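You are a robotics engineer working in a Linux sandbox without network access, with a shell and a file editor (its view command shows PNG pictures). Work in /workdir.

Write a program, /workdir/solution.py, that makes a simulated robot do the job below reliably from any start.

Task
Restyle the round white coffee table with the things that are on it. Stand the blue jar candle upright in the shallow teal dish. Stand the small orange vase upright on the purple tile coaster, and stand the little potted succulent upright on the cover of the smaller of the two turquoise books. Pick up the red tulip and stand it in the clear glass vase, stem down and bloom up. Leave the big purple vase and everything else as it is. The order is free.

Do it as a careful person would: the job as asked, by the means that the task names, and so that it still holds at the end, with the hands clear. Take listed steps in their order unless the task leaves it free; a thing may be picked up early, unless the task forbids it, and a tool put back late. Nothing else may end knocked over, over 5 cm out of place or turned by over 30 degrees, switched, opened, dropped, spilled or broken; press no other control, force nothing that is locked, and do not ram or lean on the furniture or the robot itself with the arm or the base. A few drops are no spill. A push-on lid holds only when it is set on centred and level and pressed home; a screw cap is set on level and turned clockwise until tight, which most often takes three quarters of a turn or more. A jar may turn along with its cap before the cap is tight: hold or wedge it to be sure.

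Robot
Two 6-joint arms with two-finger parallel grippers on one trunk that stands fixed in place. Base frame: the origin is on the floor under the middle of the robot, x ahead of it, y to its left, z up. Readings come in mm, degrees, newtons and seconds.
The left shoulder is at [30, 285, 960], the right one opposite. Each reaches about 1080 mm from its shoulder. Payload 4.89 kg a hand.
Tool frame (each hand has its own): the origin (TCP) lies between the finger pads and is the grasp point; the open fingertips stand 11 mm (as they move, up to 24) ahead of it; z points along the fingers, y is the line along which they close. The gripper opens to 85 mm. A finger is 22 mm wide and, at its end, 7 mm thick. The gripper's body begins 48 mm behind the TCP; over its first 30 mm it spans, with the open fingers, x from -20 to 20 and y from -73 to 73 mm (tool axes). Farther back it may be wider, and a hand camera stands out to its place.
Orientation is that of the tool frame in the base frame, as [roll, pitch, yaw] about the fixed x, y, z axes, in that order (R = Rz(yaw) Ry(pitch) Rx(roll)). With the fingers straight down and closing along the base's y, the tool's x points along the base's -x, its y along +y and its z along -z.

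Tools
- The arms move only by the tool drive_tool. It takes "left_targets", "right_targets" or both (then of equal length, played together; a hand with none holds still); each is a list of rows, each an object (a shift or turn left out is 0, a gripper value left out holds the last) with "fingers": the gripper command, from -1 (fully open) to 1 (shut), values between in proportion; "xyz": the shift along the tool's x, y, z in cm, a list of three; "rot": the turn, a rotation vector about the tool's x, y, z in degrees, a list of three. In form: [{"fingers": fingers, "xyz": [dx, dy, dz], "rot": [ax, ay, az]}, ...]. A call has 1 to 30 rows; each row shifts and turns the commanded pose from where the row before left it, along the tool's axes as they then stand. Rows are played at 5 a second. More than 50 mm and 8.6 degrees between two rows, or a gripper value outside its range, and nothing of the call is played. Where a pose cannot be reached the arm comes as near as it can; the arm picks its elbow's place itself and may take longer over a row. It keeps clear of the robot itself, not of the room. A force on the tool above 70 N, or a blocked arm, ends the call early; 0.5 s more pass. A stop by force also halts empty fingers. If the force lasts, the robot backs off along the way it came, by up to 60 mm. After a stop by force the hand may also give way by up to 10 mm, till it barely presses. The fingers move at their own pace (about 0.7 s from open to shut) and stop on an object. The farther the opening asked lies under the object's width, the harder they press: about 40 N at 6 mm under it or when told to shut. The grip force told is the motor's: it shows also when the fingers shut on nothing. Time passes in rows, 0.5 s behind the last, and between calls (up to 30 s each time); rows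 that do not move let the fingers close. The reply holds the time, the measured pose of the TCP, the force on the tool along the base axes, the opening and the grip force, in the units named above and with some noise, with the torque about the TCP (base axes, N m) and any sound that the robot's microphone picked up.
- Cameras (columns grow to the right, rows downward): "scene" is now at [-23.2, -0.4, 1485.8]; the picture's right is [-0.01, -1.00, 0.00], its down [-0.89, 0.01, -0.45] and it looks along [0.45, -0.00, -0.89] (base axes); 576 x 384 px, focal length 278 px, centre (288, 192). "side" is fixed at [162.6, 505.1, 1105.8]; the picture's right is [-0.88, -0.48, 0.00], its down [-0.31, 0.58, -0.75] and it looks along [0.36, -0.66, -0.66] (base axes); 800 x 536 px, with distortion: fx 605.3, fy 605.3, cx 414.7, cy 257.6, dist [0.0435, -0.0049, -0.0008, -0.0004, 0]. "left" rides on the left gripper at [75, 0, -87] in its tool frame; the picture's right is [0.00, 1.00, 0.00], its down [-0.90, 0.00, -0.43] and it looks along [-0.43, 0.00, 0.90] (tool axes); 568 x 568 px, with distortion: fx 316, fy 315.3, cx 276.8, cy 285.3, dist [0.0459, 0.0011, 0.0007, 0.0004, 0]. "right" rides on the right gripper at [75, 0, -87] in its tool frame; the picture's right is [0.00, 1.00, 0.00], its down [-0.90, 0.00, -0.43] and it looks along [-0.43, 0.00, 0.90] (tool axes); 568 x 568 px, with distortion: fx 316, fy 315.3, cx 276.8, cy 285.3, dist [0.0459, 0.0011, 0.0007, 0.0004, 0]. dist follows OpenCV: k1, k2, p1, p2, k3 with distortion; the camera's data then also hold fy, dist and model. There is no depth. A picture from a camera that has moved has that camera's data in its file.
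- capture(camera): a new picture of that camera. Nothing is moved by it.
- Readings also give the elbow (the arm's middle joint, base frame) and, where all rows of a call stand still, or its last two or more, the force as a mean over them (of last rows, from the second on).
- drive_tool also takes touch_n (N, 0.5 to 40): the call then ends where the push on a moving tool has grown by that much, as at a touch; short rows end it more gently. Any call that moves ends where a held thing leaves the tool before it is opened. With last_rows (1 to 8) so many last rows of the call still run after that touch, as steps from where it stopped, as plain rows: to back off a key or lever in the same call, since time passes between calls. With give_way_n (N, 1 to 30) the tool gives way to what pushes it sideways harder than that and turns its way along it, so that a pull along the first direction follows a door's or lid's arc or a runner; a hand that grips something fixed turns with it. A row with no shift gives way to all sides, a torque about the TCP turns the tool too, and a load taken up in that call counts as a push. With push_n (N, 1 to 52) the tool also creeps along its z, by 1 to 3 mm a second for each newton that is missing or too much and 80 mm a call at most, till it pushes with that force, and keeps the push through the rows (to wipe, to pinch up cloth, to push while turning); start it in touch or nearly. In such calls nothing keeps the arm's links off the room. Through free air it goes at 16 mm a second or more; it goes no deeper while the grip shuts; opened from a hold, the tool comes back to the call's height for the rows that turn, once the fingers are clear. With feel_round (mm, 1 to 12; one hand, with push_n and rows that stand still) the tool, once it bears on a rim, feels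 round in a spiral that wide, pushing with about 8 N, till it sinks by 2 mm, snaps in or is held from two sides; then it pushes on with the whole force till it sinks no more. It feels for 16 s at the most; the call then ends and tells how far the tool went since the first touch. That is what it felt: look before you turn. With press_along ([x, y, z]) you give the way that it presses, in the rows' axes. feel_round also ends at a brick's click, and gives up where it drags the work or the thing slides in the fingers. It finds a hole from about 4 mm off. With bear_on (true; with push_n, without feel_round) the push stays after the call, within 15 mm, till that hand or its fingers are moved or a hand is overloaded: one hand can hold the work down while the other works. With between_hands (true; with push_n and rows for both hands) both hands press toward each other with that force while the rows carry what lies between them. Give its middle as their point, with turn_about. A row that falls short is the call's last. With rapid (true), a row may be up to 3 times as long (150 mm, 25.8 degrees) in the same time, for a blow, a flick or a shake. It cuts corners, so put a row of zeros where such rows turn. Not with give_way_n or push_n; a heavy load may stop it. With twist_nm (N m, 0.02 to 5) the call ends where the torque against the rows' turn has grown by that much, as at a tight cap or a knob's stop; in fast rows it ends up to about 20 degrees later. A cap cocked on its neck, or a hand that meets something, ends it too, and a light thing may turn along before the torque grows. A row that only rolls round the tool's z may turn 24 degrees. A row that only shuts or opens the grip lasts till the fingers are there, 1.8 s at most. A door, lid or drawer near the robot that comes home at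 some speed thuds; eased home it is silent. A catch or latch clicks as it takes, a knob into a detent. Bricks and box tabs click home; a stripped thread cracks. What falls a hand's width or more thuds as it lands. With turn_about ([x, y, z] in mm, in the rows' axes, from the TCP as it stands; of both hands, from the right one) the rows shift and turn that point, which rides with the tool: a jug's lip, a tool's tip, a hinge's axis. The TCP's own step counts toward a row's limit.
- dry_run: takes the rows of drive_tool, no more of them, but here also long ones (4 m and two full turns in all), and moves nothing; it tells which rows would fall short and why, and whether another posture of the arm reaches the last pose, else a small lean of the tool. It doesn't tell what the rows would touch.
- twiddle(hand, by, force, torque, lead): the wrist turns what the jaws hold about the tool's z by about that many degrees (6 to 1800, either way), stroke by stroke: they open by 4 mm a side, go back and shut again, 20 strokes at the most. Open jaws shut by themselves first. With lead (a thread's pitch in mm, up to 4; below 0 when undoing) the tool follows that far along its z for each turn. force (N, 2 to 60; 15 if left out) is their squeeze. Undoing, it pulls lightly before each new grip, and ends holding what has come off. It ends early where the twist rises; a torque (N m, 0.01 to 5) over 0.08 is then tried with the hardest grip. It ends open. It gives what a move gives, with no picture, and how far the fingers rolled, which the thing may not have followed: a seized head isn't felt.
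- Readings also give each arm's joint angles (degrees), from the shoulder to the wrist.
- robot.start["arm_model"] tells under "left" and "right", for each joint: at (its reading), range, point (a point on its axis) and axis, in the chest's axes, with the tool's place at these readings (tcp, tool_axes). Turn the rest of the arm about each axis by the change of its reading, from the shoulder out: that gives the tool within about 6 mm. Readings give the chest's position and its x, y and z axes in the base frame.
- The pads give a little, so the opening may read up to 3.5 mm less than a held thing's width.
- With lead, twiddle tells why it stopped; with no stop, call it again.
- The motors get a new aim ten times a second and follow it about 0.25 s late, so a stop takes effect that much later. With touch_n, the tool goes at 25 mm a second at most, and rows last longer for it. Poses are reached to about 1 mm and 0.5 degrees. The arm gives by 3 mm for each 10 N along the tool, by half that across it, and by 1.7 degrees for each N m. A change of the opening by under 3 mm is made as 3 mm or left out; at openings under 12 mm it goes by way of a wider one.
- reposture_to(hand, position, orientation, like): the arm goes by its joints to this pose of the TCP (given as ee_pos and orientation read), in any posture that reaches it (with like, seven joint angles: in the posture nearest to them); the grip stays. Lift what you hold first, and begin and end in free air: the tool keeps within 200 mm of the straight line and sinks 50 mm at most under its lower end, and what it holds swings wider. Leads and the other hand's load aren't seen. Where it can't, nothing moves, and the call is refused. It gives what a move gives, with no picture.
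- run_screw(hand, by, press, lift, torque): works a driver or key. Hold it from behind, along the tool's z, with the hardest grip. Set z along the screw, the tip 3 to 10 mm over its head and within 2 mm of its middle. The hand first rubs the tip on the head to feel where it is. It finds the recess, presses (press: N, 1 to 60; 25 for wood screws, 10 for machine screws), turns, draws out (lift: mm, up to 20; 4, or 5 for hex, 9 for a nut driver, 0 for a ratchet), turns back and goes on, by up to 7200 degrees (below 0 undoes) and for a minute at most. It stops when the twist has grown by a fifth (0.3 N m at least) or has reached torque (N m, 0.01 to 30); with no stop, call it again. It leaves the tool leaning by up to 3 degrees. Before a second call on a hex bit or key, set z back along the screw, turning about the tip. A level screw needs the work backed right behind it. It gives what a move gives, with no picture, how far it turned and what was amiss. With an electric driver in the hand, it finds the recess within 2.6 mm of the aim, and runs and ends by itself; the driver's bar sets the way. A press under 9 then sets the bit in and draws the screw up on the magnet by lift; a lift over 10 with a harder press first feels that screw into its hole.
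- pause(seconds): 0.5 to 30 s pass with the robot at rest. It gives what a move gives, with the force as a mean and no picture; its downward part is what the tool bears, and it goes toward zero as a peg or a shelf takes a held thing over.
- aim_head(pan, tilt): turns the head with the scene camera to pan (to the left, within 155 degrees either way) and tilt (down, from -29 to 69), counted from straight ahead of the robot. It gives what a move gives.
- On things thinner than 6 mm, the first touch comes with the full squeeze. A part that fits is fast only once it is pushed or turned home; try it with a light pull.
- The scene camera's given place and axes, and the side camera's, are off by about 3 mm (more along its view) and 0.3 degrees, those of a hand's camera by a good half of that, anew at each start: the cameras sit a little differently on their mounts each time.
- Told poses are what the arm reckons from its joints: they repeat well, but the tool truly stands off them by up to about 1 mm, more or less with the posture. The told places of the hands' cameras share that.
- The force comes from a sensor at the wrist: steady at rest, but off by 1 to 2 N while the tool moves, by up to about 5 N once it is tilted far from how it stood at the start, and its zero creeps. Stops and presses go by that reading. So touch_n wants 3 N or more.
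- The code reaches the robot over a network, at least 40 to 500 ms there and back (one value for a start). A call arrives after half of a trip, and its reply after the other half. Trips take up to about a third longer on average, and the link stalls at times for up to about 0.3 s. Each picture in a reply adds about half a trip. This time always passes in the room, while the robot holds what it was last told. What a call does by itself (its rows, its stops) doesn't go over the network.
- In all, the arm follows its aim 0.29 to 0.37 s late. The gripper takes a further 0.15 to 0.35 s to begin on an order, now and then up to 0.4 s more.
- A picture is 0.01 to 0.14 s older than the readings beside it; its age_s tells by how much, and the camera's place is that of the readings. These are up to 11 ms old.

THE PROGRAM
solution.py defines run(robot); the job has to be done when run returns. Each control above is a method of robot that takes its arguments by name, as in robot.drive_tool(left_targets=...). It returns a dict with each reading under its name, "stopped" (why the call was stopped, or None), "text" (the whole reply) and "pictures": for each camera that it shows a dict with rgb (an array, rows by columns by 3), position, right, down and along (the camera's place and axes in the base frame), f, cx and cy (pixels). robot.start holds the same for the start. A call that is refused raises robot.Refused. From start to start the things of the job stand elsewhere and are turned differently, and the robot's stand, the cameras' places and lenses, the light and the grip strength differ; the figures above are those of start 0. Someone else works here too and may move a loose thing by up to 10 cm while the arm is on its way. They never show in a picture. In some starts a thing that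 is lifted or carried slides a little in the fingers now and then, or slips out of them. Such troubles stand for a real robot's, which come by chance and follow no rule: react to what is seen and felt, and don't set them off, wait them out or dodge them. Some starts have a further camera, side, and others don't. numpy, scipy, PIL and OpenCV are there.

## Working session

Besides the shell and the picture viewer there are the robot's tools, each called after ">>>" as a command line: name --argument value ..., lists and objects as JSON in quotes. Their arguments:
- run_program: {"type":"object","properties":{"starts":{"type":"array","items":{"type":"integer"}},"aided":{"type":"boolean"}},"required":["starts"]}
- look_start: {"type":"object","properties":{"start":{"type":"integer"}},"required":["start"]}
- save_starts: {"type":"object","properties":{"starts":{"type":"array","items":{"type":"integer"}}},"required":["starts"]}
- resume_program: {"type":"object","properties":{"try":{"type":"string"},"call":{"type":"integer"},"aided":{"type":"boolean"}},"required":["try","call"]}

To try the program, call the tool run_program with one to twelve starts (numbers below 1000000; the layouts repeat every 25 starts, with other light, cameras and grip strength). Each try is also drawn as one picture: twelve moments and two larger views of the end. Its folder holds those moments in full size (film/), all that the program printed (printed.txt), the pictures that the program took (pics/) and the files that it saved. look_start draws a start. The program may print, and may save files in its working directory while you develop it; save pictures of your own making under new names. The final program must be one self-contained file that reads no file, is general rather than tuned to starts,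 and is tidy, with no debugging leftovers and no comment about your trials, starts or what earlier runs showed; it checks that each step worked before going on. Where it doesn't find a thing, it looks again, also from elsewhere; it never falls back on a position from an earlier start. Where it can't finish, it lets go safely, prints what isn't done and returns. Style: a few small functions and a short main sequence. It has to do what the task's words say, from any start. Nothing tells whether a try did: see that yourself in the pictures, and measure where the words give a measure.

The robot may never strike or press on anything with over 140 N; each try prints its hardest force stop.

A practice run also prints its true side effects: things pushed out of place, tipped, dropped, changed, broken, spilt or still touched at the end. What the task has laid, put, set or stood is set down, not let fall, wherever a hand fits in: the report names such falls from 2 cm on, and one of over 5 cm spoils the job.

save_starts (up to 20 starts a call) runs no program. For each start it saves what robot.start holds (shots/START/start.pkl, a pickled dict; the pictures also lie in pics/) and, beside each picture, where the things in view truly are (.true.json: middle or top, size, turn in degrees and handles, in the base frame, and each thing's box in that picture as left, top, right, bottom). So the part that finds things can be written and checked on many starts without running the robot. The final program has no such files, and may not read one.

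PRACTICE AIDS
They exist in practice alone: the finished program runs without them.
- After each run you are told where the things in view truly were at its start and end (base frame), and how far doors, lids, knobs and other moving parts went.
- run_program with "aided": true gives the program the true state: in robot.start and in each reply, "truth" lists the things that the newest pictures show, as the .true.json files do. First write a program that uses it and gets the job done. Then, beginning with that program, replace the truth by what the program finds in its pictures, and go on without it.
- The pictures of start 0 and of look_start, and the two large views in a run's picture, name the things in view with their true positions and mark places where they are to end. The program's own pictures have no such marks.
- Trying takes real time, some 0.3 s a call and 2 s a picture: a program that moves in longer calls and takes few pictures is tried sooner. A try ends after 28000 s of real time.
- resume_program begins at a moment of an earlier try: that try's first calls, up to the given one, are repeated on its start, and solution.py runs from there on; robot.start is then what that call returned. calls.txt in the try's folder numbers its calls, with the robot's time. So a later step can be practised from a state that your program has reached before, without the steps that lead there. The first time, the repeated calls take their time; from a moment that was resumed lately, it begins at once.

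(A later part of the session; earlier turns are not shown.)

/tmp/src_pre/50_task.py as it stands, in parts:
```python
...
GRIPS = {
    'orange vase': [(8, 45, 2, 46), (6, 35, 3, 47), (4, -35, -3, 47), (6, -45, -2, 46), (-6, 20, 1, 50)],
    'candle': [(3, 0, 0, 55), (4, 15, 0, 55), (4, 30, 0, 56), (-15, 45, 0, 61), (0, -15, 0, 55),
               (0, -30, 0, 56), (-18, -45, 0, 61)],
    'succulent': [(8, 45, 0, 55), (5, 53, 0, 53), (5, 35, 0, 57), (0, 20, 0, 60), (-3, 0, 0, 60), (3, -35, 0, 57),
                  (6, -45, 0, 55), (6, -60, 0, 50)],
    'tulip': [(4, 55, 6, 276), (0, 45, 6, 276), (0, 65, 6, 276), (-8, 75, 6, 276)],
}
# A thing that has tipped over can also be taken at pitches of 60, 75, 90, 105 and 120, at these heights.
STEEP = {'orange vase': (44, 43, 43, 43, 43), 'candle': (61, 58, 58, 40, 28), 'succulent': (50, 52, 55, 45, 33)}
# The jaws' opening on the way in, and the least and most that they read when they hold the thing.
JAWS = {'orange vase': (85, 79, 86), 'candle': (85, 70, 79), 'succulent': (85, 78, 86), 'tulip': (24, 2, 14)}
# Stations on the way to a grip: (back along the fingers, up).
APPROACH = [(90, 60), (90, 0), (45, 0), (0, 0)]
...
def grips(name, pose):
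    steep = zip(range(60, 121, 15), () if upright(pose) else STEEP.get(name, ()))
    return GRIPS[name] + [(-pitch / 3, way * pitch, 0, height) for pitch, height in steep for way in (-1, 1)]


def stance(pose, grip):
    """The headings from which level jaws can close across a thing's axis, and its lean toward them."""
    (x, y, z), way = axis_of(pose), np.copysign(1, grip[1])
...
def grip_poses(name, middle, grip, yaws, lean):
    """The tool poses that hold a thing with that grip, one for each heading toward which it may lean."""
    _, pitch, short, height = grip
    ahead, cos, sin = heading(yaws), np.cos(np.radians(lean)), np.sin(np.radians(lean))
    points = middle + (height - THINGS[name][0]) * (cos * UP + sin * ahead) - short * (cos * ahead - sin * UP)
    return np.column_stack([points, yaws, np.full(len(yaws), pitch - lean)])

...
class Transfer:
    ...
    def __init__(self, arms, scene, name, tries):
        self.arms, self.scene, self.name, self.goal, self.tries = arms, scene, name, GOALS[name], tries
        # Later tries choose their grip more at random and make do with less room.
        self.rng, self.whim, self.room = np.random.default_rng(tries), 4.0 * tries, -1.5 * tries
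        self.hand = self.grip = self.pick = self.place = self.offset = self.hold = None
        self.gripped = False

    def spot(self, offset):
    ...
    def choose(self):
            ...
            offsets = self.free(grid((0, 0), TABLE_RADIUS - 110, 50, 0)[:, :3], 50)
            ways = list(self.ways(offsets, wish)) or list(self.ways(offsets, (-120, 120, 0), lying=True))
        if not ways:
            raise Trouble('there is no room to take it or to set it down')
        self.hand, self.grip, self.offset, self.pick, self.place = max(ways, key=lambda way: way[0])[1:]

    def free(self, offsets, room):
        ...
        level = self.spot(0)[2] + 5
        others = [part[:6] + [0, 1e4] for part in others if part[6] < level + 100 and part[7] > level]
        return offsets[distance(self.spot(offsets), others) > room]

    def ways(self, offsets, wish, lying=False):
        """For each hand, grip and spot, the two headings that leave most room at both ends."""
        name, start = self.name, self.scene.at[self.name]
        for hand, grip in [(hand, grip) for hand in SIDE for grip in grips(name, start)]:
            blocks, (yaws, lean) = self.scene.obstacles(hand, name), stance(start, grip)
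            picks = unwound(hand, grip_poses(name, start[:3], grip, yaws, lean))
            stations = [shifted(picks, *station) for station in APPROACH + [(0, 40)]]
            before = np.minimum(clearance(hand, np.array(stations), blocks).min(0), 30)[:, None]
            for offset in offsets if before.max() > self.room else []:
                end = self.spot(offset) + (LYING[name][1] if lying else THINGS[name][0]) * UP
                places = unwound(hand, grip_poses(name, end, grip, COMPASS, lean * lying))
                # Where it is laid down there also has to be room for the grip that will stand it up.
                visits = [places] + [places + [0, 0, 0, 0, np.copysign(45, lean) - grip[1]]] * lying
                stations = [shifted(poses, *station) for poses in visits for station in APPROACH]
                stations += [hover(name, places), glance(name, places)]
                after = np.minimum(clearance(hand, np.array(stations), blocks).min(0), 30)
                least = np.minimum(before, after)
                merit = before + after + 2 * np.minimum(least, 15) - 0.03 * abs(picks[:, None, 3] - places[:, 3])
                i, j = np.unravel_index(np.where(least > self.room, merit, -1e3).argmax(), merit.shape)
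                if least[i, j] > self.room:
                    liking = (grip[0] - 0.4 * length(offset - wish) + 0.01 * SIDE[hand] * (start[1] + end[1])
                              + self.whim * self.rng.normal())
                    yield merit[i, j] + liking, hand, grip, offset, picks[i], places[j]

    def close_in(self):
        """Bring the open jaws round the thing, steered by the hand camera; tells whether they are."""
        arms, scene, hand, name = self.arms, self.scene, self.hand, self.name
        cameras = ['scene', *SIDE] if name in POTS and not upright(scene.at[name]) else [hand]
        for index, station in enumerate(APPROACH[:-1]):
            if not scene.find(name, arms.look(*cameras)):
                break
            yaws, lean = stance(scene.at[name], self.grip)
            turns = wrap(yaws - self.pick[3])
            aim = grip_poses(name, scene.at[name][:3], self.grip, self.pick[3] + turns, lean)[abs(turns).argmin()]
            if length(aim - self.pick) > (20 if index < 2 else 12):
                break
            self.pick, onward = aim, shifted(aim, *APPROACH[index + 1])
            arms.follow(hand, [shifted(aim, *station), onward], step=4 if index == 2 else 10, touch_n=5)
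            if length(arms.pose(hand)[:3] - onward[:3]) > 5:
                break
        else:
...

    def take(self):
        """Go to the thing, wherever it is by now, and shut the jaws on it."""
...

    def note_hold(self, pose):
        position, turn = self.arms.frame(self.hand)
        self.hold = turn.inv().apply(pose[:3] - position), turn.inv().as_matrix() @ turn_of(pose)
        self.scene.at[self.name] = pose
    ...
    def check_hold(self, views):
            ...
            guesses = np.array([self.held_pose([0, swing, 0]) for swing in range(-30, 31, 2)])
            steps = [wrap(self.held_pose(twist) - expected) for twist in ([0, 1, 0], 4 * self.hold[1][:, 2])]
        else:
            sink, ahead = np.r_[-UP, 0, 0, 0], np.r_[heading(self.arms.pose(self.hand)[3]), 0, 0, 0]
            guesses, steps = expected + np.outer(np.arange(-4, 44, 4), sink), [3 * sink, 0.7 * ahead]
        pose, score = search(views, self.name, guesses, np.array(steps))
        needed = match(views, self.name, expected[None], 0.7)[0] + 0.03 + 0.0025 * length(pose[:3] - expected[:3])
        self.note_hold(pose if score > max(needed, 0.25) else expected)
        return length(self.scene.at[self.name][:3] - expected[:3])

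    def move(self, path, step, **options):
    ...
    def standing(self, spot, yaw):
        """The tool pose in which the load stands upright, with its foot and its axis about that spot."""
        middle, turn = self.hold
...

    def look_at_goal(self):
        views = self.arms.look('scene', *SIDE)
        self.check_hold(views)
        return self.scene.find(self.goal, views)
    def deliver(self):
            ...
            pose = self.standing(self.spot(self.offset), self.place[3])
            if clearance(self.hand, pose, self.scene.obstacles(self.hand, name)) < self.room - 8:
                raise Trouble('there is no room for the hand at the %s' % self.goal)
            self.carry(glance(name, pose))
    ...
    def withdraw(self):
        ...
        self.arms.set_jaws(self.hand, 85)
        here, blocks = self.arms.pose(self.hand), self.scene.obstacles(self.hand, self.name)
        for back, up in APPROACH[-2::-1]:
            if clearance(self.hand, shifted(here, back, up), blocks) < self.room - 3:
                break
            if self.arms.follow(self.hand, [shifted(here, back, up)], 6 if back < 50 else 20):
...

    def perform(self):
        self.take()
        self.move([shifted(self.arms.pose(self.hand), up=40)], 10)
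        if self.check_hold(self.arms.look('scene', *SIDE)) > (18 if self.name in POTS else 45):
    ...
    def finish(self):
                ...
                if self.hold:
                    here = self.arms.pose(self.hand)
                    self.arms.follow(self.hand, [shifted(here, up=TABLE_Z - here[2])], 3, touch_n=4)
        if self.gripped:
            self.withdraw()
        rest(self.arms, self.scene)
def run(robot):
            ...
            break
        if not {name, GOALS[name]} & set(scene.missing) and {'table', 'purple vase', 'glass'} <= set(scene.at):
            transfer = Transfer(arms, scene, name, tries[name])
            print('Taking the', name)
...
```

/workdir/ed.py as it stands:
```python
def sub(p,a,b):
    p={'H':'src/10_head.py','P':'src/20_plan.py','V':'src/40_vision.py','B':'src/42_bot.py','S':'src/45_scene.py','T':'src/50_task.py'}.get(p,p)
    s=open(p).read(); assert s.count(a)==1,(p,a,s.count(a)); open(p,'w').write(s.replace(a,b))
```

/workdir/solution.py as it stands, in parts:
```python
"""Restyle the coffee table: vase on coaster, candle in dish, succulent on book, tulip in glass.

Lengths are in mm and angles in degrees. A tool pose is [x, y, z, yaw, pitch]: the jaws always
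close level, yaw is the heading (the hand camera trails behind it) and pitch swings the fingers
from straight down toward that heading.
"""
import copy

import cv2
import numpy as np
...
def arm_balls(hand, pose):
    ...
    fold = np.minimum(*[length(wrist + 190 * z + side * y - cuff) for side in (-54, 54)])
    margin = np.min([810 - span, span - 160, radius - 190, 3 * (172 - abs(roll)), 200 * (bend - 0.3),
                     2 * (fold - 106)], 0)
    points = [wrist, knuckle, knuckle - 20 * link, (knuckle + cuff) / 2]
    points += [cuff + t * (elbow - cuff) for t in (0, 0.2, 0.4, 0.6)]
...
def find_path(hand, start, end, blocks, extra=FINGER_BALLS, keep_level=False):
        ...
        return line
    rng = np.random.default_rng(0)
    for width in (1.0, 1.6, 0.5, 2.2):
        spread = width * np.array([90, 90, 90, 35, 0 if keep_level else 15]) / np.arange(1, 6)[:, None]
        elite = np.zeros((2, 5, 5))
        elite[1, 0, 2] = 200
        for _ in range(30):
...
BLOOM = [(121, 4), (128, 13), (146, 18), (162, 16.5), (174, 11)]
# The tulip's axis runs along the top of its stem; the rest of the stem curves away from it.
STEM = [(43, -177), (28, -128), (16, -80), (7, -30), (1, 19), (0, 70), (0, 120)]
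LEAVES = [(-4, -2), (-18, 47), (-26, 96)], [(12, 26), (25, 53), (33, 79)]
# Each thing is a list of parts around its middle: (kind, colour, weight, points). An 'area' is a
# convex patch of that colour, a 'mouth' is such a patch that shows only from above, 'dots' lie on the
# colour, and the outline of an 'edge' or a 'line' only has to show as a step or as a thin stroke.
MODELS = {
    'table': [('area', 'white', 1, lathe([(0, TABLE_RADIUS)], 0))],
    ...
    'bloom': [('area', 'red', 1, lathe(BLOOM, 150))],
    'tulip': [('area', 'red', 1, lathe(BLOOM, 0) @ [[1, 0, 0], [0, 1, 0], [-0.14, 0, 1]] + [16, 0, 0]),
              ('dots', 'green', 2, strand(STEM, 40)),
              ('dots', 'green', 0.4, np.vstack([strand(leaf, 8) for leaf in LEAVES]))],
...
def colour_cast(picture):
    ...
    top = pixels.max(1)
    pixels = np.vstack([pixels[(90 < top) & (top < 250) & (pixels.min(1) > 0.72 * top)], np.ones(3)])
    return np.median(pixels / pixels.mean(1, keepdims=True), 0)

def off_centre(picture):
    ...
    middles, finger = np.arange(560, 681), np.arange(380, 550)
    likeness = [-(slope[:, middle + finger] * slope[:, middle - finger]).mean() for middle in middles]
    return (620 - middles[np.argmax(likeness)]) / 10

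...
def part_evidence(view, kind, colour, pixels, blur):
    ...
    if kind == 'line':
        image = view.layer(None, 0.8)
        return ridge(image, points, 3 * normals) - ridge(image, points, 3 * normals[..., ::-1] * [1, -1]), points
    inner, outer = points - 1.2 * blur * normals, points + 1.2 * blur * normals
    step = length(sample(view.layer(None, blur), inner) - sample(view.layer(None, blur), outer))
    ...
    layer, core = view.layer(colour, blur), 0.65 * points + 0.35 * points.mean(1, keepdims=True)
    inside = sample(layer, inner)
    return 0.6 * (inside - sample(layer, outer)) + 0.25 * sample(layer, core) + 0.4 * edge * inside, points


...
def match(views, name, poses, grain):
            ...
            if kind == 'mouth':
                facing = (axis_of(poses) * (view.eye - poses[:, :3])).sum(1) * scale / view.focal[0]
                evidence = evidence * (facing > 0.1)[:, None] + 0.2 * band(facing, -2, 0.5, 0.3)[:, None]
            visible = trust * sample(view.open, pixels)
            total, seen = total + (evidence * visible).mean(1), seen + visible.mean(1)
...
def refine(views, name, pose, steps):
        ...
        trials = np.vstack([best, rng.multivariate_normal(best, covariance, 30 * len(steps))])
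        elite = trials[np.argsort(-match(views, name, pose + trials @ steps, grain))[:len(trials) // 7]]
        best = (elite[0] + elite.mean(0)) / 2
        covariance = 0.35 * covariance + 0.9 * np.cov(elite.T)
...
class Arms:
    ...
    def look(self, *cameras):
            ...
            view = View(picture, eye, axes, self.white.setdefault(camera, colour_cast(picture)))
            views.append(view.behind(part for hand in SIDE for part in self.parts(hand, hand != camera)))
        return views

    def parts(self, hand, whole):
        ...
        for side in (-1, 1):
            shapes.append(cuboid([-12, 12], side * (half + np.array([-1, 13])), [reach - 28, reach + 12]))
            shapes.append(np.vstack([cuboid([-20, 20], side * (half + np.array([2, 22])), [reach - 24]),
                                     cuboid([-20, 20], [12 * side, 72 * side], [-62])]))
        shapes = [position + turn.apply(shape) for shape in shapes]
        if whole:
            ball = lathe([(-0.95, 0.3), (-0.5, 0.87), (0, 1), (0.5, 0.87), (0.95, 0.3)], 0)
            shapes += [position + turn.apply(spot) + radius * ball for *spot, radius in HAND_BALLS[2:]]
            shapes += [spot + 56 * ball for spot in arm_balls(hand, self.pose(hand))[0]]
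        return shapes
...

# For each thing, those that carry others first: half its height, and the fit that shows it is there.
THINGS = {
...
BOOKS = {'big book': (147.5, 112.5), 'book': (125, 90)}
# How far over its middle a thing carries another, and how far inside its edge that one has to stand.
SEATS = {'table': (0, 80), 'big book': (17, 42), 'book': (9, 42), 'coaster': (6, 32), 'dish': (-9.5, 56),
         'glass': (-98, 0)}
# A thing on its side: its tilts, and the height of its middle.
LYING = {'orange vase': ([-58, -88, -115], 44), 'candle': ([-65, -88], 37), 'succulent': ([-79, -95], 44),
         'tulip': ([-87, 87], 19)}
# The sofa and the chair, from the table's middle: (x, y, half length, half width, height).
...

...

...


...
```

```bash
cd /workdir && python3 - <<'EOF'
from ed import sub
# ---- head
sub('H','''"""Restyle the coffee table: vase on coaster, candle in dish, succulent on book, tulip in glass.

Lengths are''','''"""Restyle the coffee table: vase on coaster, candle in dish, succulent on book, tulip in glass.

The things are found by fitting their shapes and colours to the head and hand cameras' pictures.
Each is gripped from the side that leaves most room, carried low, and set down by touch. The
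table is surveyed anew after every attempt, and what is not in its place is tried again.

Lengths are''')
# ---- plan
sub('P','''    margin = np.min([810 - span, span - 160, radius - 190, 3 * (172 - abs(roll)), 200 * (bend - 0.3),
                     2 * (fold - 106)], 0)
''','''    margin = np.min([810 - span, span - 160, radius - 190, 3 * (172 - abs(roll)),
                     200 * (bend - 0.3), 2 * (fold - 106)], 0)
''')
sub('P','''    rng = np.random.default_rng(0)
    for width in (1.0, 1.6, 0.5, 2.2):
        spread = width * np.array([90, 90, 90, 35, 0 if keep_level else 15]) / np.arange(1, 6)[:, None]
        elite = np.zeros((2, 5, 5))
''','''    rng, leeway = np.random.default_rng(0), np.array([90, 90, 90, 35, 0 if keep_level else 15])
    for width in (1.0, 1.6, 0.5, 2.2):
        spread, elite = width * leeway / np.arange(1, 6)[:, None], np.zeros((2, 5, 5))
''')
# ---- vision
sub('V','''# convex patch of that colour, a 'mouth' is such a patch that shows only from above, 'dots' lie on the
# colour, and the outline of an 'edge' or a 'line' only has to show as a step or as a thin stroke.
''','''# convex patch of that colour, a 'mouth' is such a patch that shows only from above, 'dots' lie on
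# the colour, and the outline of an 'edge' or a 'line' only has to show as a step or a thin stroke.
''')
sub('V','''    'tulip': [('area', 'red', 1, lathe(BLOOM, 0) @ [[1, 0, 0], [0, 1, 0], [-0.14, 0, 1]] + [16, 0, 0]),
''','''    'tulip': [('area', 'red', 1, lathe(BLOOM, 0) @ NOD + [16, 0, 0]),
''')
sub('V','''LEAVES = [''','''NOD = [[1, 0, 0], [0, 1, 0], [-0.14, 0, 1]]
LEAVES = [''')
sub('V','''# The tulip's axis runs along the top of its stem; the rest of the stem curves away from it.''','''# The tulip's axis runs along the top of its stem; the stem curves away from it and the bloom nods.''')
sub('V','''    pixels = np.vstack([pixels[(90 < top) & (top < 250) & (pixels.min(1) > 0.72 * top)], np.ones(3)])
''','''    whitish = (90 < top) & (top < 250) & (pixels.min(1) > 0.72 * top)
    pixels = np.vstack([pixels[whitish], np.ones(3)])
''')
sub('V','''    likeness = [-(slope[:, middle + finger] * slope[:, middle - finger]).mean() for middle in middles]
''','''    likeness = [-(slope[:, k + finger] * slope[:, k - finger]).mean() for k in middles]
''')
sub('V','''        image = view.layer(None, 0.8)
        return ridge(image, points, 3 * normals) - ridge(image, points, 3 * normals[..., ::-1] * [1, -1]), points
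''','''        image, tangents = view.layer(None, 0.8), normals[..., ::-1] * [1, -1]
        return ridge(image, points, 3 * normals) - ridge(image, points, 3 * tangents), points
''')
sub('V','''    inside = sample(layer, inner)
    return 0.6 * (inside - sample(layer, outer)) + 0.25 * sample(layer, core) + 0.4 * edge * inside, points
''','''    inside, outside = sample(layer, inner), sample(layer, outer)
    return 0.6 * (inside - outside) + 0.25 * sample(layer, core) + 0.4 * edge * inside, points
''')
sub('V','''                facing = (axis_of(poses) * (view.eye - poses[:, :3])).sum(1) * scale / view.focal[0]
                evidence = evidence * (facing > 0.1)[:, None] + 0.2 * band(facing, -2, 0.5, 0.3)[:, None]
''','''                toward = (view.eye - poses[:, :3]) * scale / view.focal[0]
                facing = (axis_of(poses) * toward).sum(1, keepdims=True)
                evidence = evidence * (facing > 0.1) + 0.2 * band(facing, -2, 0.5, 0.3)
''')
sub('V','''        elite = trials[np.argsort(-match(views, name, pose + trials @ steps, grain))[:len(trials) // 7]]
''','''        scores = match(views, name, pose + trials @ steps, grain)
        elite = trials[np.argsort(-scores)[:len(trials) // 7]]
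''')
# ---- robot
sub('B','''            views.append(view.behind(part for hand in SIDE for part in self.parts(hand, hand != camera)))
''','''            parts = [part for hand in SIDE for part in self.parts(hand, hand != camera)]
            views.append(view.behind(parts))
''')
sub('B','''            shapes.append(cuboid([-12, 12], side * (half + np.array([-1, 13])), [reach - 28, reach + 12]))
            shapes.append(np.vstack([cuboid([-20, 20], side * (half + np.array([2, 22])), [reach - 24]),
                                     cuboid([-20, 20], [12 * side, 72 * side], [-62])]))
''','''            pad = cuboid([-12, 12], side * np.add(half, [-1, 13]), [reach - 28, reach + 12])
            joint = cuboid([-20, 20], side * np.add(half, [2, 22]), [reach - 24])
            shapes += [pad, np.vstack([joint, cuboid([-20, 20], [12 * side, 72 * side], [-62])])]
''')
sub('B','''            shapes += [position + turn.apply(spot) + radius * ball for *spot, radius in HAND_BALLS[2:]]
''','''            shapes += [position + turn.apply(spot) + size * ball for *spot, size in HAND_BALLS[2:]]
''')
# ---- scene
sub('S','''# For each thing, those that carry others first: half its height, and the fit that shows it is there.''','''# For each thing, carriers first: half its height, and the fit that shows that it is there.''')
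sub('S','''# How far over its middle a thing carries another, and how far inside its edge that one has to stand.
SEATS = {'table': (0, 80), 'big book': (17, 42), 'book': (9, 42), 'coaster': (6, 32), 'dish': (-9.5, 56),
         'glass': (-98, 0)}
''','''# How far over its middle a thing carries another, and how far inside its edge that one must stand.
SEATS = {'table': (0, 0), 'big book': (17, 42), 'book': (9, 42), 'coaster': (6, 32),
         'dish': (-9.5, 56), 'glass': (-98, 0)}
''')
sub('S','''LYING = {'orange vase': ([-58, -88, -115], 44), 'candle': ([-65, -88], 37), 'succulent': ([-79, -95], 44),
         'tulip': ([-87, 87], 19)}
''','''LYING = {'orange vase': ([-58, -88, -115], 44), 'candle': ([-65, -88], 37),
         'succulent': ([-79, -95], 44), 'tulip': ([-87, 87], 19)}
''')
sub('S','''            return [block(pose, 0, TABLE_Z, TABLE_RADIUS)] + [block(pose[:2] + (x, y), 0, top, half=half)
                                                              for x, y, *half, top in FURNITURE]
''','''            seats = [block(pose[:2] + (x, y), 0, top, half=half) for x, y, *half, top in FURNITURE]
            return [block(pose, 0, TABLE_Z, TABLE_RADIUS)] + seats
''')
sub('S','''            return [block(self.at['glass'], pose[2] - 140, pose[2] + 35, 20 + length(pose[:2] - self.at['glass'][:2]))]
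''','''            glass = self.at['glass']
            return [block(glass, pose[2] - 140, pose[2] + 35, 20 + length(pose[:2] - glass[:2]))]
''')
sub('S','''            return [block((foot + top) / 2, TABLE_Z, pose[2] + LYING[name][1], 42, (middle - 35, 0), yaw)]
''','''            height = pose[2] + LYING[name][1]
            return [block((foot + top) / 2, TABLE_Z, height, 42, (middle - 35, 0), yaw)]
''')
sub('S','''        for base in ('big book', 'book', 'coaster', 'dish') if name in POTS else ('big book',) * (name == 'book'):
''','''        for base in CARRIERS.get(name, ()):
''')
sub('S','''GOALS = {''','''CARRIERS = {'book': ['big book'], **dict.fromkeys(POTS, ['big book', 'book', 'coaster', 'dish'])}
GOALS = {''')
sub('S','''            (tilts, height), step = LYING[name], 11
            turns = [(tilt, 0, yaw) for tilt in tilts for yaw in range(0, 360, 20 if name in POTS else 8)]
''','''            (tilts, height), yaws = LYING[name], range(0, 360, 20 if name in POTS else 8)
            turns, step = [(tilt, 0, yaw) for tilt in tilts for yaw in yaws], 11
''')
sub('S','''                tipped, (pose, fit) = lying and name in POTS, self.fit(name, views, centre, radius, lying)
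''','''                pose, fit = self.fit(name, views, centre, radius, lying)
                tipped = lying and name in POTS
''')
sub('S','''        shapes, reach = [], length(self.at[name][:3] - view.eye) + 20
''','''        shapes, reach = [], length(self.at[name][:3] - view.eye) + 20
        speck = cuboid([-7, 7], [-7, 7], [-7, 7])
''')
sub('S','''list(points[:, None] + cuboid(*[[-7, 7]] * 3)) if''','''list(points[:, None] + speck) if''')
sub('S','''            guesses = np.vstack([grid(self.at['glass'], 130, 10, TABLE_Z + z) for z in (310, 325, 340)])
''','''            heights = TABLE_Z + np.array([310, 325, 340])
            guesses = np.vstack([grid(self.at['glass'], 130, 10, z) for z in heights])
''')
sub('S','''        """Whether the thing is seen in its place; a pot that only fell there has yet to be seated."""''','''        """Whether the thing is seen in its place; a pot that only fell there is not yet seated."""''')
sub('S','''        return 'bloom' in self.at if name == 'tulip' else name in self.seated and self.stands_on(name, GOALS[name])
''','''        if name == 'tulip':
            return 'bloom' in self.at
        return name in self.seated and self.stands_on(name, GOALS[name])
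''')
# ---- task
sub('T','''    'orange vase': [(8, 45, 2, 46), (6, 35, 3, 47), (4, -35, -3, 47), (6, -45, -2, 46), (-6, 20, 1, 50)],
''','''    'orange vase': [(8, 45, 2, 46), (6, 35, 3, 47), (4, -35, -3, 47), (6, -45, -2, 46),
                    (-6, 20, 1, 50)],
''')
sub('T','''(0, 20, 0, 60), (-3, 0, 0, 60), (3, -35, 0, 57),
                  (6, -45''','''(0, 20, 0, 60), (-3, 0, 0, 60),
                  (3, -35, 0, 57), (6, -45''')
sub('T','''# A thing that has tipped over can also be taken at pitches of 60, 75, 90, 105 and 120, at these heights.
STEEP = {'orange vase': (44, 43, 43, 43, 43), 'candle': (61, 58, 58, 40, 28), 'succulent': (50, 52, 55, 45, 33)}
''','''# A pot that has tipped over can also be taken at pitches of 60, 75, ... 120, at these heights.
STEEP = {'orange vase': (44, 43, 43, 43, 43), 'candle': (61, 58, 58, 40, 28),
         'succulent': (50, 52, 55, 45, 33)}
''')
sub('T''','''(85, 78, 86), 'tulip': (24, 2, 14)}''','''(85, 78, 86),
        'tulip': (24, 2, 14)}''')
sub('T','''    steep = zip(range(60, 121, 15), () if upright(pose) else STEEP.get(name, ()))
    return GRIPS[name] + [(-pitch / 3, way * pitch, 0, height) for pitch, height in steep for way in (-1, 1)]
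''','''    """The grips by which the thing can be taken in that pose."""
    steep = zip(range(60, 121, 15), () if upright(pose) else STEEP.get(name, ()))
    more = [(-pitch / 3, way * pitch, 0, height) for pitch, height in steep for way in (-1, 1)]
    return GRIPS[name] + more
''')
sub('T','''    """The headings from which level jaws can close across a thing's axis, and its lean toward them."""''','''    """The headings at which level jaws close across a thing's axis, and its lean toward them."""''')
sub('T','''    """The tool poses that hold a thing with that grip, one for each heading toward which it may lean."""''','''    """The tool poses that hold a thing with that grip, one for each of the headings."""''')
sub('T','''    points = middle + (height - THINGS[name][0]) * (cos * UP + sin * ahead) - short * (cos * ahead - sin * UP)
''','''    along, across = cos * UP + sin * ahead, cos * ahead - sin * UP
    points = middle + (height - THINGS[name][0]) * along - short * across
''')
sub('T','''        self.arms, self.scene, self.name, self.goal, self.tries = arms, scene, name, GOALS[name], tries
''','''        self.arms, self.scene, self.name, self.tries = arms, scene, name, tries
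''')
sub('T','''        self.hand = self.grip = self.pick = self.place = self.offset = self.hold = None
        self.gripped = False
''','''        self.hand = self.grip = self.pick = self.goal = self.offset = self.place = None
        # The load's place and turn in the tool frame, and whether the jaws have been shut at all.
        self.hold, self.gripped = None, False
''')
sub('T','''            ways = list(self.ways(offsets, wish)) or list(self.ways(offsets, (-120, 120, 0), lying=True))
''','''            ways = (list(self.ways(offsets, wish))
                    or list(self.ways(offsets, (-120, 120, 0), lying=True)))
''')
sub('T','''        self.hand, self.grip, self.offset, self.pick, self.place = max(ways, key=lambda way: way[0])[1:]
''','''        best = max(ways, key=lambda way: way[0])
        self.hand, self.grip, self.offset, self.pick, self.place = best[1:]
''')
sub('T','''        others = [part[:6] + [0, 1e4] for part in others if part[6] < level + 100 and part[7] > level]
''','''        others = [part[:6] + [0, 1e4] for part in others if part[6] - 100 < level < part[7]]
''')
old=open('src/50_task.py').read(); a=old.index('    def ways('); b=old.index('    def take(')
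new='''    def ways(self, offsets, wish, lying=False):
        """For each hand, grip and spot, the two headings that leave most room at both ends."""
        name, start = self.name, self.scene.at[self.name]
        for hand, grip in itertools.product(SIDE, grips(name, start)):
            yaws, lean = stance(start, grip)
            picks = unwound(hand, grip_poses(name, start[:3], grip, yaws, lean))
            before = self.gap(hand, [shifted(picks, *at) for at in APPROACH + [(0, 40)]])[:, None]
            for offset in offsets if before.max() > self.room else []:
                end = self.spot(offset) + (LYING[name][1] if lying else THINGS[name][0]) * UP
                places = unwound(hand, grip_poses(name, end, grip, COMPASS, lean * lying))
                # Where it is laid down there also has to be room for the grip that stands it up.
                visits = [places] + [places + [0, 0, 0, 0, np.copysign(45, lean) - grip[1]]] * lying
                stations = [shifted(poses, *at) for poses in visits for at in APPROACH]
                after = self.gap(hand, stations + [hover(name, places), glance(name, places)])
                least, turn = np.minimum(before, after), abs(picks[:, None, 3] - places[:, 3])
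                merit = before + after + 2 * np.minimum(least, 15) - 0.03 * turn
                merit[least <= self.room] = -1e3
                i, j = np.unravel_index(merit.argmax(), merit.shape)
                if least[i, j] > self.room:
                    liking = (grip[0] - 0.4 * length(offset - wish) + self.whim * self.rng.normal()
                              + 0.01 * SIDE[hand] * (start[1] + end[1]))
                    yield merit[i, j] + liking, hand, grip, offset, picks[i], places[j]

    def gap(self, hand, stations):
        """The least room that the arm has at these stations; more than 30 mm counts as 30."""
        blocks = self.scene.obstacles(hand, self.name)
        return np.minimum(clearance(hand, np.array(stations), blocks).min(0), 30)

    def close_in(self):
        """Bring the open jaws round the thing, steered by the hand camera; tells if they are."""
        arms, scene, hand, name = self.arms, self.scene, self.hand, self.name
        cameras = ['scene', *SIDE] if name in POTS and not upright(scene.at[name]) else [hand]
        for index, station in enumerate(APPROACH[:-1]):
            if not scene.find(name, arms.look(*cameras)):
                break
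            yaws, lean = stance(scene.at[name], self.grip)
            yaw = self.pick[3] + min(wrap(yaws - self.pick[3]), key=abs)
            aim = grip_poses(name, scene.at[name][:3], self.grip, np.array([yaw]), lean)[0]
            if length(aim - self.pick) > (20 if index < 2 else 12):
                break
            self.pick, onward = aim, shifted(aim, *APPROACH[index + 1])
            arms.follow(hand, [shifted(aim, *station), onward], 10 if index < 2 else 4, touch_n=5)
            if length(arms.pose(hand)[:3] - onward[:3]) > 5:
                break
        else:
            if match(arms.look(hand), name, scene.at[name][None], 3)[0] > 0.3:
                return True
        arms.follow(hand, [shifted(self.pick, *station) for station in APPROACH[index::-1]], 12)
        return False

'''
open('src/50_task.py','w').write(old[:a]+new+old[b:])
sub('H','import copy\n','import copy\nimport itertools\n')
sub('T','''            steps = [wrap(self.held_pose(twist) - expected) for twist in ([0, 1, 0], 4 * self.hold[1][:, 2])]
''','''            twists = [0, 1, 0], 4 * self.hold[1][:, 2]
            steps = [wrap(self.held_pose(twist) - expected) for twist in twists]
''')
sub('T','''            sink, ahead = np.r_[-UP, 0, 0, 0], np.r_[heading(self.arms.pose(self.hand)[3]), 0, 0, 0]
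            guesses, steps = expected + np.outer(np.arange(-4, 44, 4), sink), [3 * sink, 0.7 * ahead]
''','''            sink, ahead = np.r_[-UP, 0, 0, 0], np.r_[heading(self.arms.pose(self.hand)[3]), 0, 0, 0]
            guesses = expected + np.outer(np.arange(-4, 44, 4), sink)
            steps = [3 * sink, 0.7 * ahead]
''')
sub('T','''        needed = match(views, self.name, expected[None], 0.7)[0] + 0.03 + 0.0025 * length(pose[:3] - expected[:3])
        self.note_hold(pose if score > max(needed, 0.25) else expected)
        return length(self.scene.at[self.name][:3] - expected[:3])
''','''        slide, unmoved = length(pose[:3] - expected[:3]), match(views, self.name, expected[None], 0.7)
        slid = score > max(unmoved[0] + 0.03 + 0.0025 * slide, 0.25)
        self.note_hold(pose if slid else expected)
        return slide if slid else 0.0
''')
sub('T','''        slide, unmoved = length(pose[:3] - expected[:3]), match(views, self.name, expected[None], 0.7)
        slid = score > max(unmoved[0] + 0.03 + 0.0025 * slide, 0.25)
''','''        slide = length(pose[:3] - expected[:3])
        unmoved = match(views, self.name, expected[None], 0.7)[0]
        slid = score > max(unmoved + 0.03 + 0.0025 * slide, 0.25)
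''')
sub('T','''        """The tool pose in which the load stands upright, with its foot and its axis about that spot."""''','''        """The tool pose in which the load stands upright on that spot."""''')
sub('T','''            if clearance(self.hand, pose, self.scene.obstacles(self.hand, name)) < self.room - 8:
''','''            if self.gap(self.hand, [pose]) < self.room - 8:
''')
sub('T','''        here, blocks = self.arms.pose(self.hand), self.scene.obstacles(self.hand, self.name)
        for back, up in APPROACH[-2::-1]:
            if clearance(self.hand, shifted(here, back, up), blocks) < self.room - 3:
''','''        here = self.arms.pose(self.hand)
        for back, up in APPROACH[-2::-1]:
            if self.gap(self.hand, [shifted(here, back, up)]) < self.room - 3:
''')
sub('T','''        if not {name, GOALS[name]} & set(scene.missing) and {'table', 'purple vase', 'glass'} <= set(scene.at):
''','''        if scene.ready_for(name):
''')
sub('S','''    def done(self, name):''','''    def ready_for(self, name):
        """Whether the thing and its goal are in sight, and the tall things' places are known."""
        return (not {name, GOALS[name]} & set(self.missing)
                and {'table', 'purple vase', 'glass'} <= set(self.at))

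    def done(self, name):''')
sub('T','''    def look_at_goal(self):
''','''    def look_at_goal(self):
        """Look at the load and at its goal; tells whether the goal is seen."""
''')
sub('T','''    def note_hold(self, pose):
''','''    def note_hold(self, pose):
        """Remember that the thing is in the jaws, in that pose."""
''')
sub('T','''    def perform(self):
''','''    def perform(self):
        """Take the thing, lift it, see that it still sits well, and set it down."""
''')
EOF
./build.sh; awk 'length>100 {print NR": "$0}' solution.py; wc solution.py; (python3 t3.py 0 > /tmp/b0 & python3 t3.py 1 > /tmp/b1; wait); diff <(cat /tmp/a0 /tmp/a1 | sed 's/ [0-9]*s//g') <(cat /tmp/b0 /tmp/b1| sed 's/ [0-9]*s//g') && echo same
```

```text
 1087  6787 52818 solution.py
same
```

```bash
cd /workdir; rm -rf /tmp/src_026; cp -r src /tmp/src_026; diff /tmp/before_tidy.py solution.py | grep -c '^[<>]'; sed -n '/the job/,$p' solution.py | sed -n '95,215p'; grep -n "truth\|open(\|pickle\|start [0-9]" solution.py
```

```text
212

def hover(name, pose):
    """The pose over a goal from which a load can sink straight into it."""
    return shifted(pose, up=255 if name == 'tulip' else 60)


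def glance(name, pose):
    """The same, tilted where that is needed for the hand camera to see the goal."""
    return hover(name, pose) - [0, 0, 0, 0, 30 * (name == 'tulip')]


class Transfer:
    """One attempt to bring one thing to its goal."""

    def __init__(self, arms, scene, name, tries):
        self.arms, self.scene, self.name, self.tries = arms, scene, name, tries
        # Later tries choose their grip more at random and make do with less room.
        self.rng, self.whim, self.room = np.random.default_rng(tries), 4.0 * tries, -1.5 * tries
        self.hand = self.grip = self.pick = self.goal = self.offset = self.place = None
        # The load's place and turn in the tool frame, and whether the jaws have been shut at all.
        self.hold, self.gripped = None, False

    def spot(self, offset):
        """The place for the thing's foot, that far off the goal's middle."""
        return self.scene.seat(self.goal) + offset

    def choose(self):
        """Choose a way to the goal or, if no hand has one, to a free place on the table near it."""
        self.goal, offsets = GOALS[self.name], [(0, 0, 0)]
        if self.goal == 'book':
            offsets += [(x, y, 0) for x, y in ((-15, 0), (-30, 0), (-25, -20), (-25, 20))]
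        offsets = self.free(np.array(offsets, float), 38)
        ways = list(self.ways(offsets, np.zeros(3)))
        if len(offsets) and not ways and self.name in POTS:
            wish, self.goal = self.spot(0) - self.scene.at['table'][:3], 'table'
            offsets = self.free(grid((0, 0), TABLE_RADIUS - 110, 50, 0)[:, :3], 50)
            ways = (list(self.ways(offsets, wish))
                    or list(self.ways(offsets, (-120, 120, 0), lying=True)))
        if not ways:
            raise Trouble('there is no room to take it or to set it down')
        best = max(ways, key=lambda way: way[0])
        self.hand, self.grip, self.offset, self.pick, self.place = best[1:]

    def free(self, offsets, room):
        """Those spots on the goal that have so much room around them."""
        others = [part for other in self.scene.at if other not in (self.name, self.goal)
                  for part in self.scene.shape(other)]
        level = self.spot(0)[2] + 5
        others = [part[:6] + [0, 1e4] for part in others if part[6] - 100 < level < part[7]]
        return offsets[distance(self.spot(offsets), others) > room]

    def ways(self, offsets, wish, lying=False):
        """For each hand, grip and spot, the two headings that leave most room at both ends."""
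        name, start = self.name, self.scene.at[self.name]
        for hand, grip in itertools.product(SIDE, grips(name, start)):
            yaws, lean = stance(start, grip)
            picks = unwound(hand, grip_poses(name, start[:3], grip, yaws, lean))
            before = self.gap(hand, [shifted(picks, *at) for at in APPROACH + [(0, 40)]])[:, None]
            for offset in offsets if before.max() > self.room else []:
                end = self.spot(offset) + (LYING[name][1] if lying else THINGS[name][0]) * UP
                places = unwound(hand, grip_poses(name, end, grip, COMPASS, lean * lying))
                # Where it is laid down there also has to be room for the grip that stands it up.
                visits = [places] + [places + [0, 0, 0, 0, np.copysign(45, lean) - grip[1]]] * lying
                stations = [shifted(poses, *at) for poses in visits for at in APPROACH]
                after = self.gap(hand, stations + [hover(name, places), glance(name, places)])
                least, turn = np.minimum(before, after), abs(picks[:, None, 3] - places[:, 3])
                merit = before + after + 2 * np.minimum(least, 15) - 0.03 * turn
                merit[least <= self.room] = -1e3
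                i, j = np.unravel_index(merit.argmax(), merit.shape)
                if least[i, j] > self.room:
                    liking = (grip[0] - 0.4 * length(offset - wish) + self.whim * self.rng.normal()
                              + 0.01 * SIDE[hand] * (start[1] + end[1]))
                    yield merit[i, j] + liking, hand, grip, offset, picks[i], places[j]

    def gap(self, hand, stations):
        """The least room that the arm has at these stations; more than 30 mm counts as 30."""
        blocks = self.scene.obstacles(hand, self.name)
        return np.minimum(clearance(hand, np.array(stations), blocks).min(0), 30)

    def close_in(self):
        """Bring the open jaws round the thing, steered by the hand camera; tells if they are."""
        arms, scene, hand, name = self.arms, self.scene, self.hand, self.name
        cameras = ['scene', *SIDE] if name in POTS and not upright(scene.at[name]) else [hand]
        for index, station in enumerate(APPROACH[:-1]):
            if not scene.find(name, arms.look(*cameras)):
                break
            yaws, lean = stance(scene.at[name], self.grip)
            yaw = self.pick[3] + min(wrap(yaws - self.pick[3]), key=abs)
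            aim = grip_poses(name, scene.at[name][:3], self.grip, np.array([yaw]), lean)[0]
            if length(aim - self.pick) > (20 if index < 2 else 12):
                break
            self.pick, onward = aim, shifted(aim, *APPROACH[index + 1])
            arms.follow(hand, [shifted(aim, *station), onward], 10 if index < 2 else 4, touch_n=5)
            if length(arms.pose(hand)[:3] - onward[:3]) > 5:
                break
        else:
            if match(arms.look(hand), name, scene.at[name][None], 3)[0] > 0.3:
                return True
        arms.follow(hand, [shifted(self.pick, *station) for station in APPROACH[index::-1]], 12)
        return False

    def take(self):
        """Go to the thing, wherever it is by now, and shut the jaws on it."""
        arms, scene, name = self.arms, self.scene, self.name
        opening, least, most = JAWS[name]
        for _ in range(3):
            self.choose()
            rest(arms, scene, set(SIDE) - {self.hand})
            travel(arms, scene, self.hand, shifted(self.pick, *APPROACH[0]))
            arms.set_jaws(self.hand, opening)
            if self.close_in():
                break
            if not scene.find(name, arms.look('scene', *SIDE), anywhere=True):
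                raise Trouble('it is not to be seen')
        else:
            raise Trouble('the jaws could not be brought round it')
        self.gripped = True
        scene.seated.discard(name)
        arms.set_jaws(self.hand, 0)
        if not least < arms.width(self.hand) < most:
            raise Trouble('the jaws did not close on it as they should')
```

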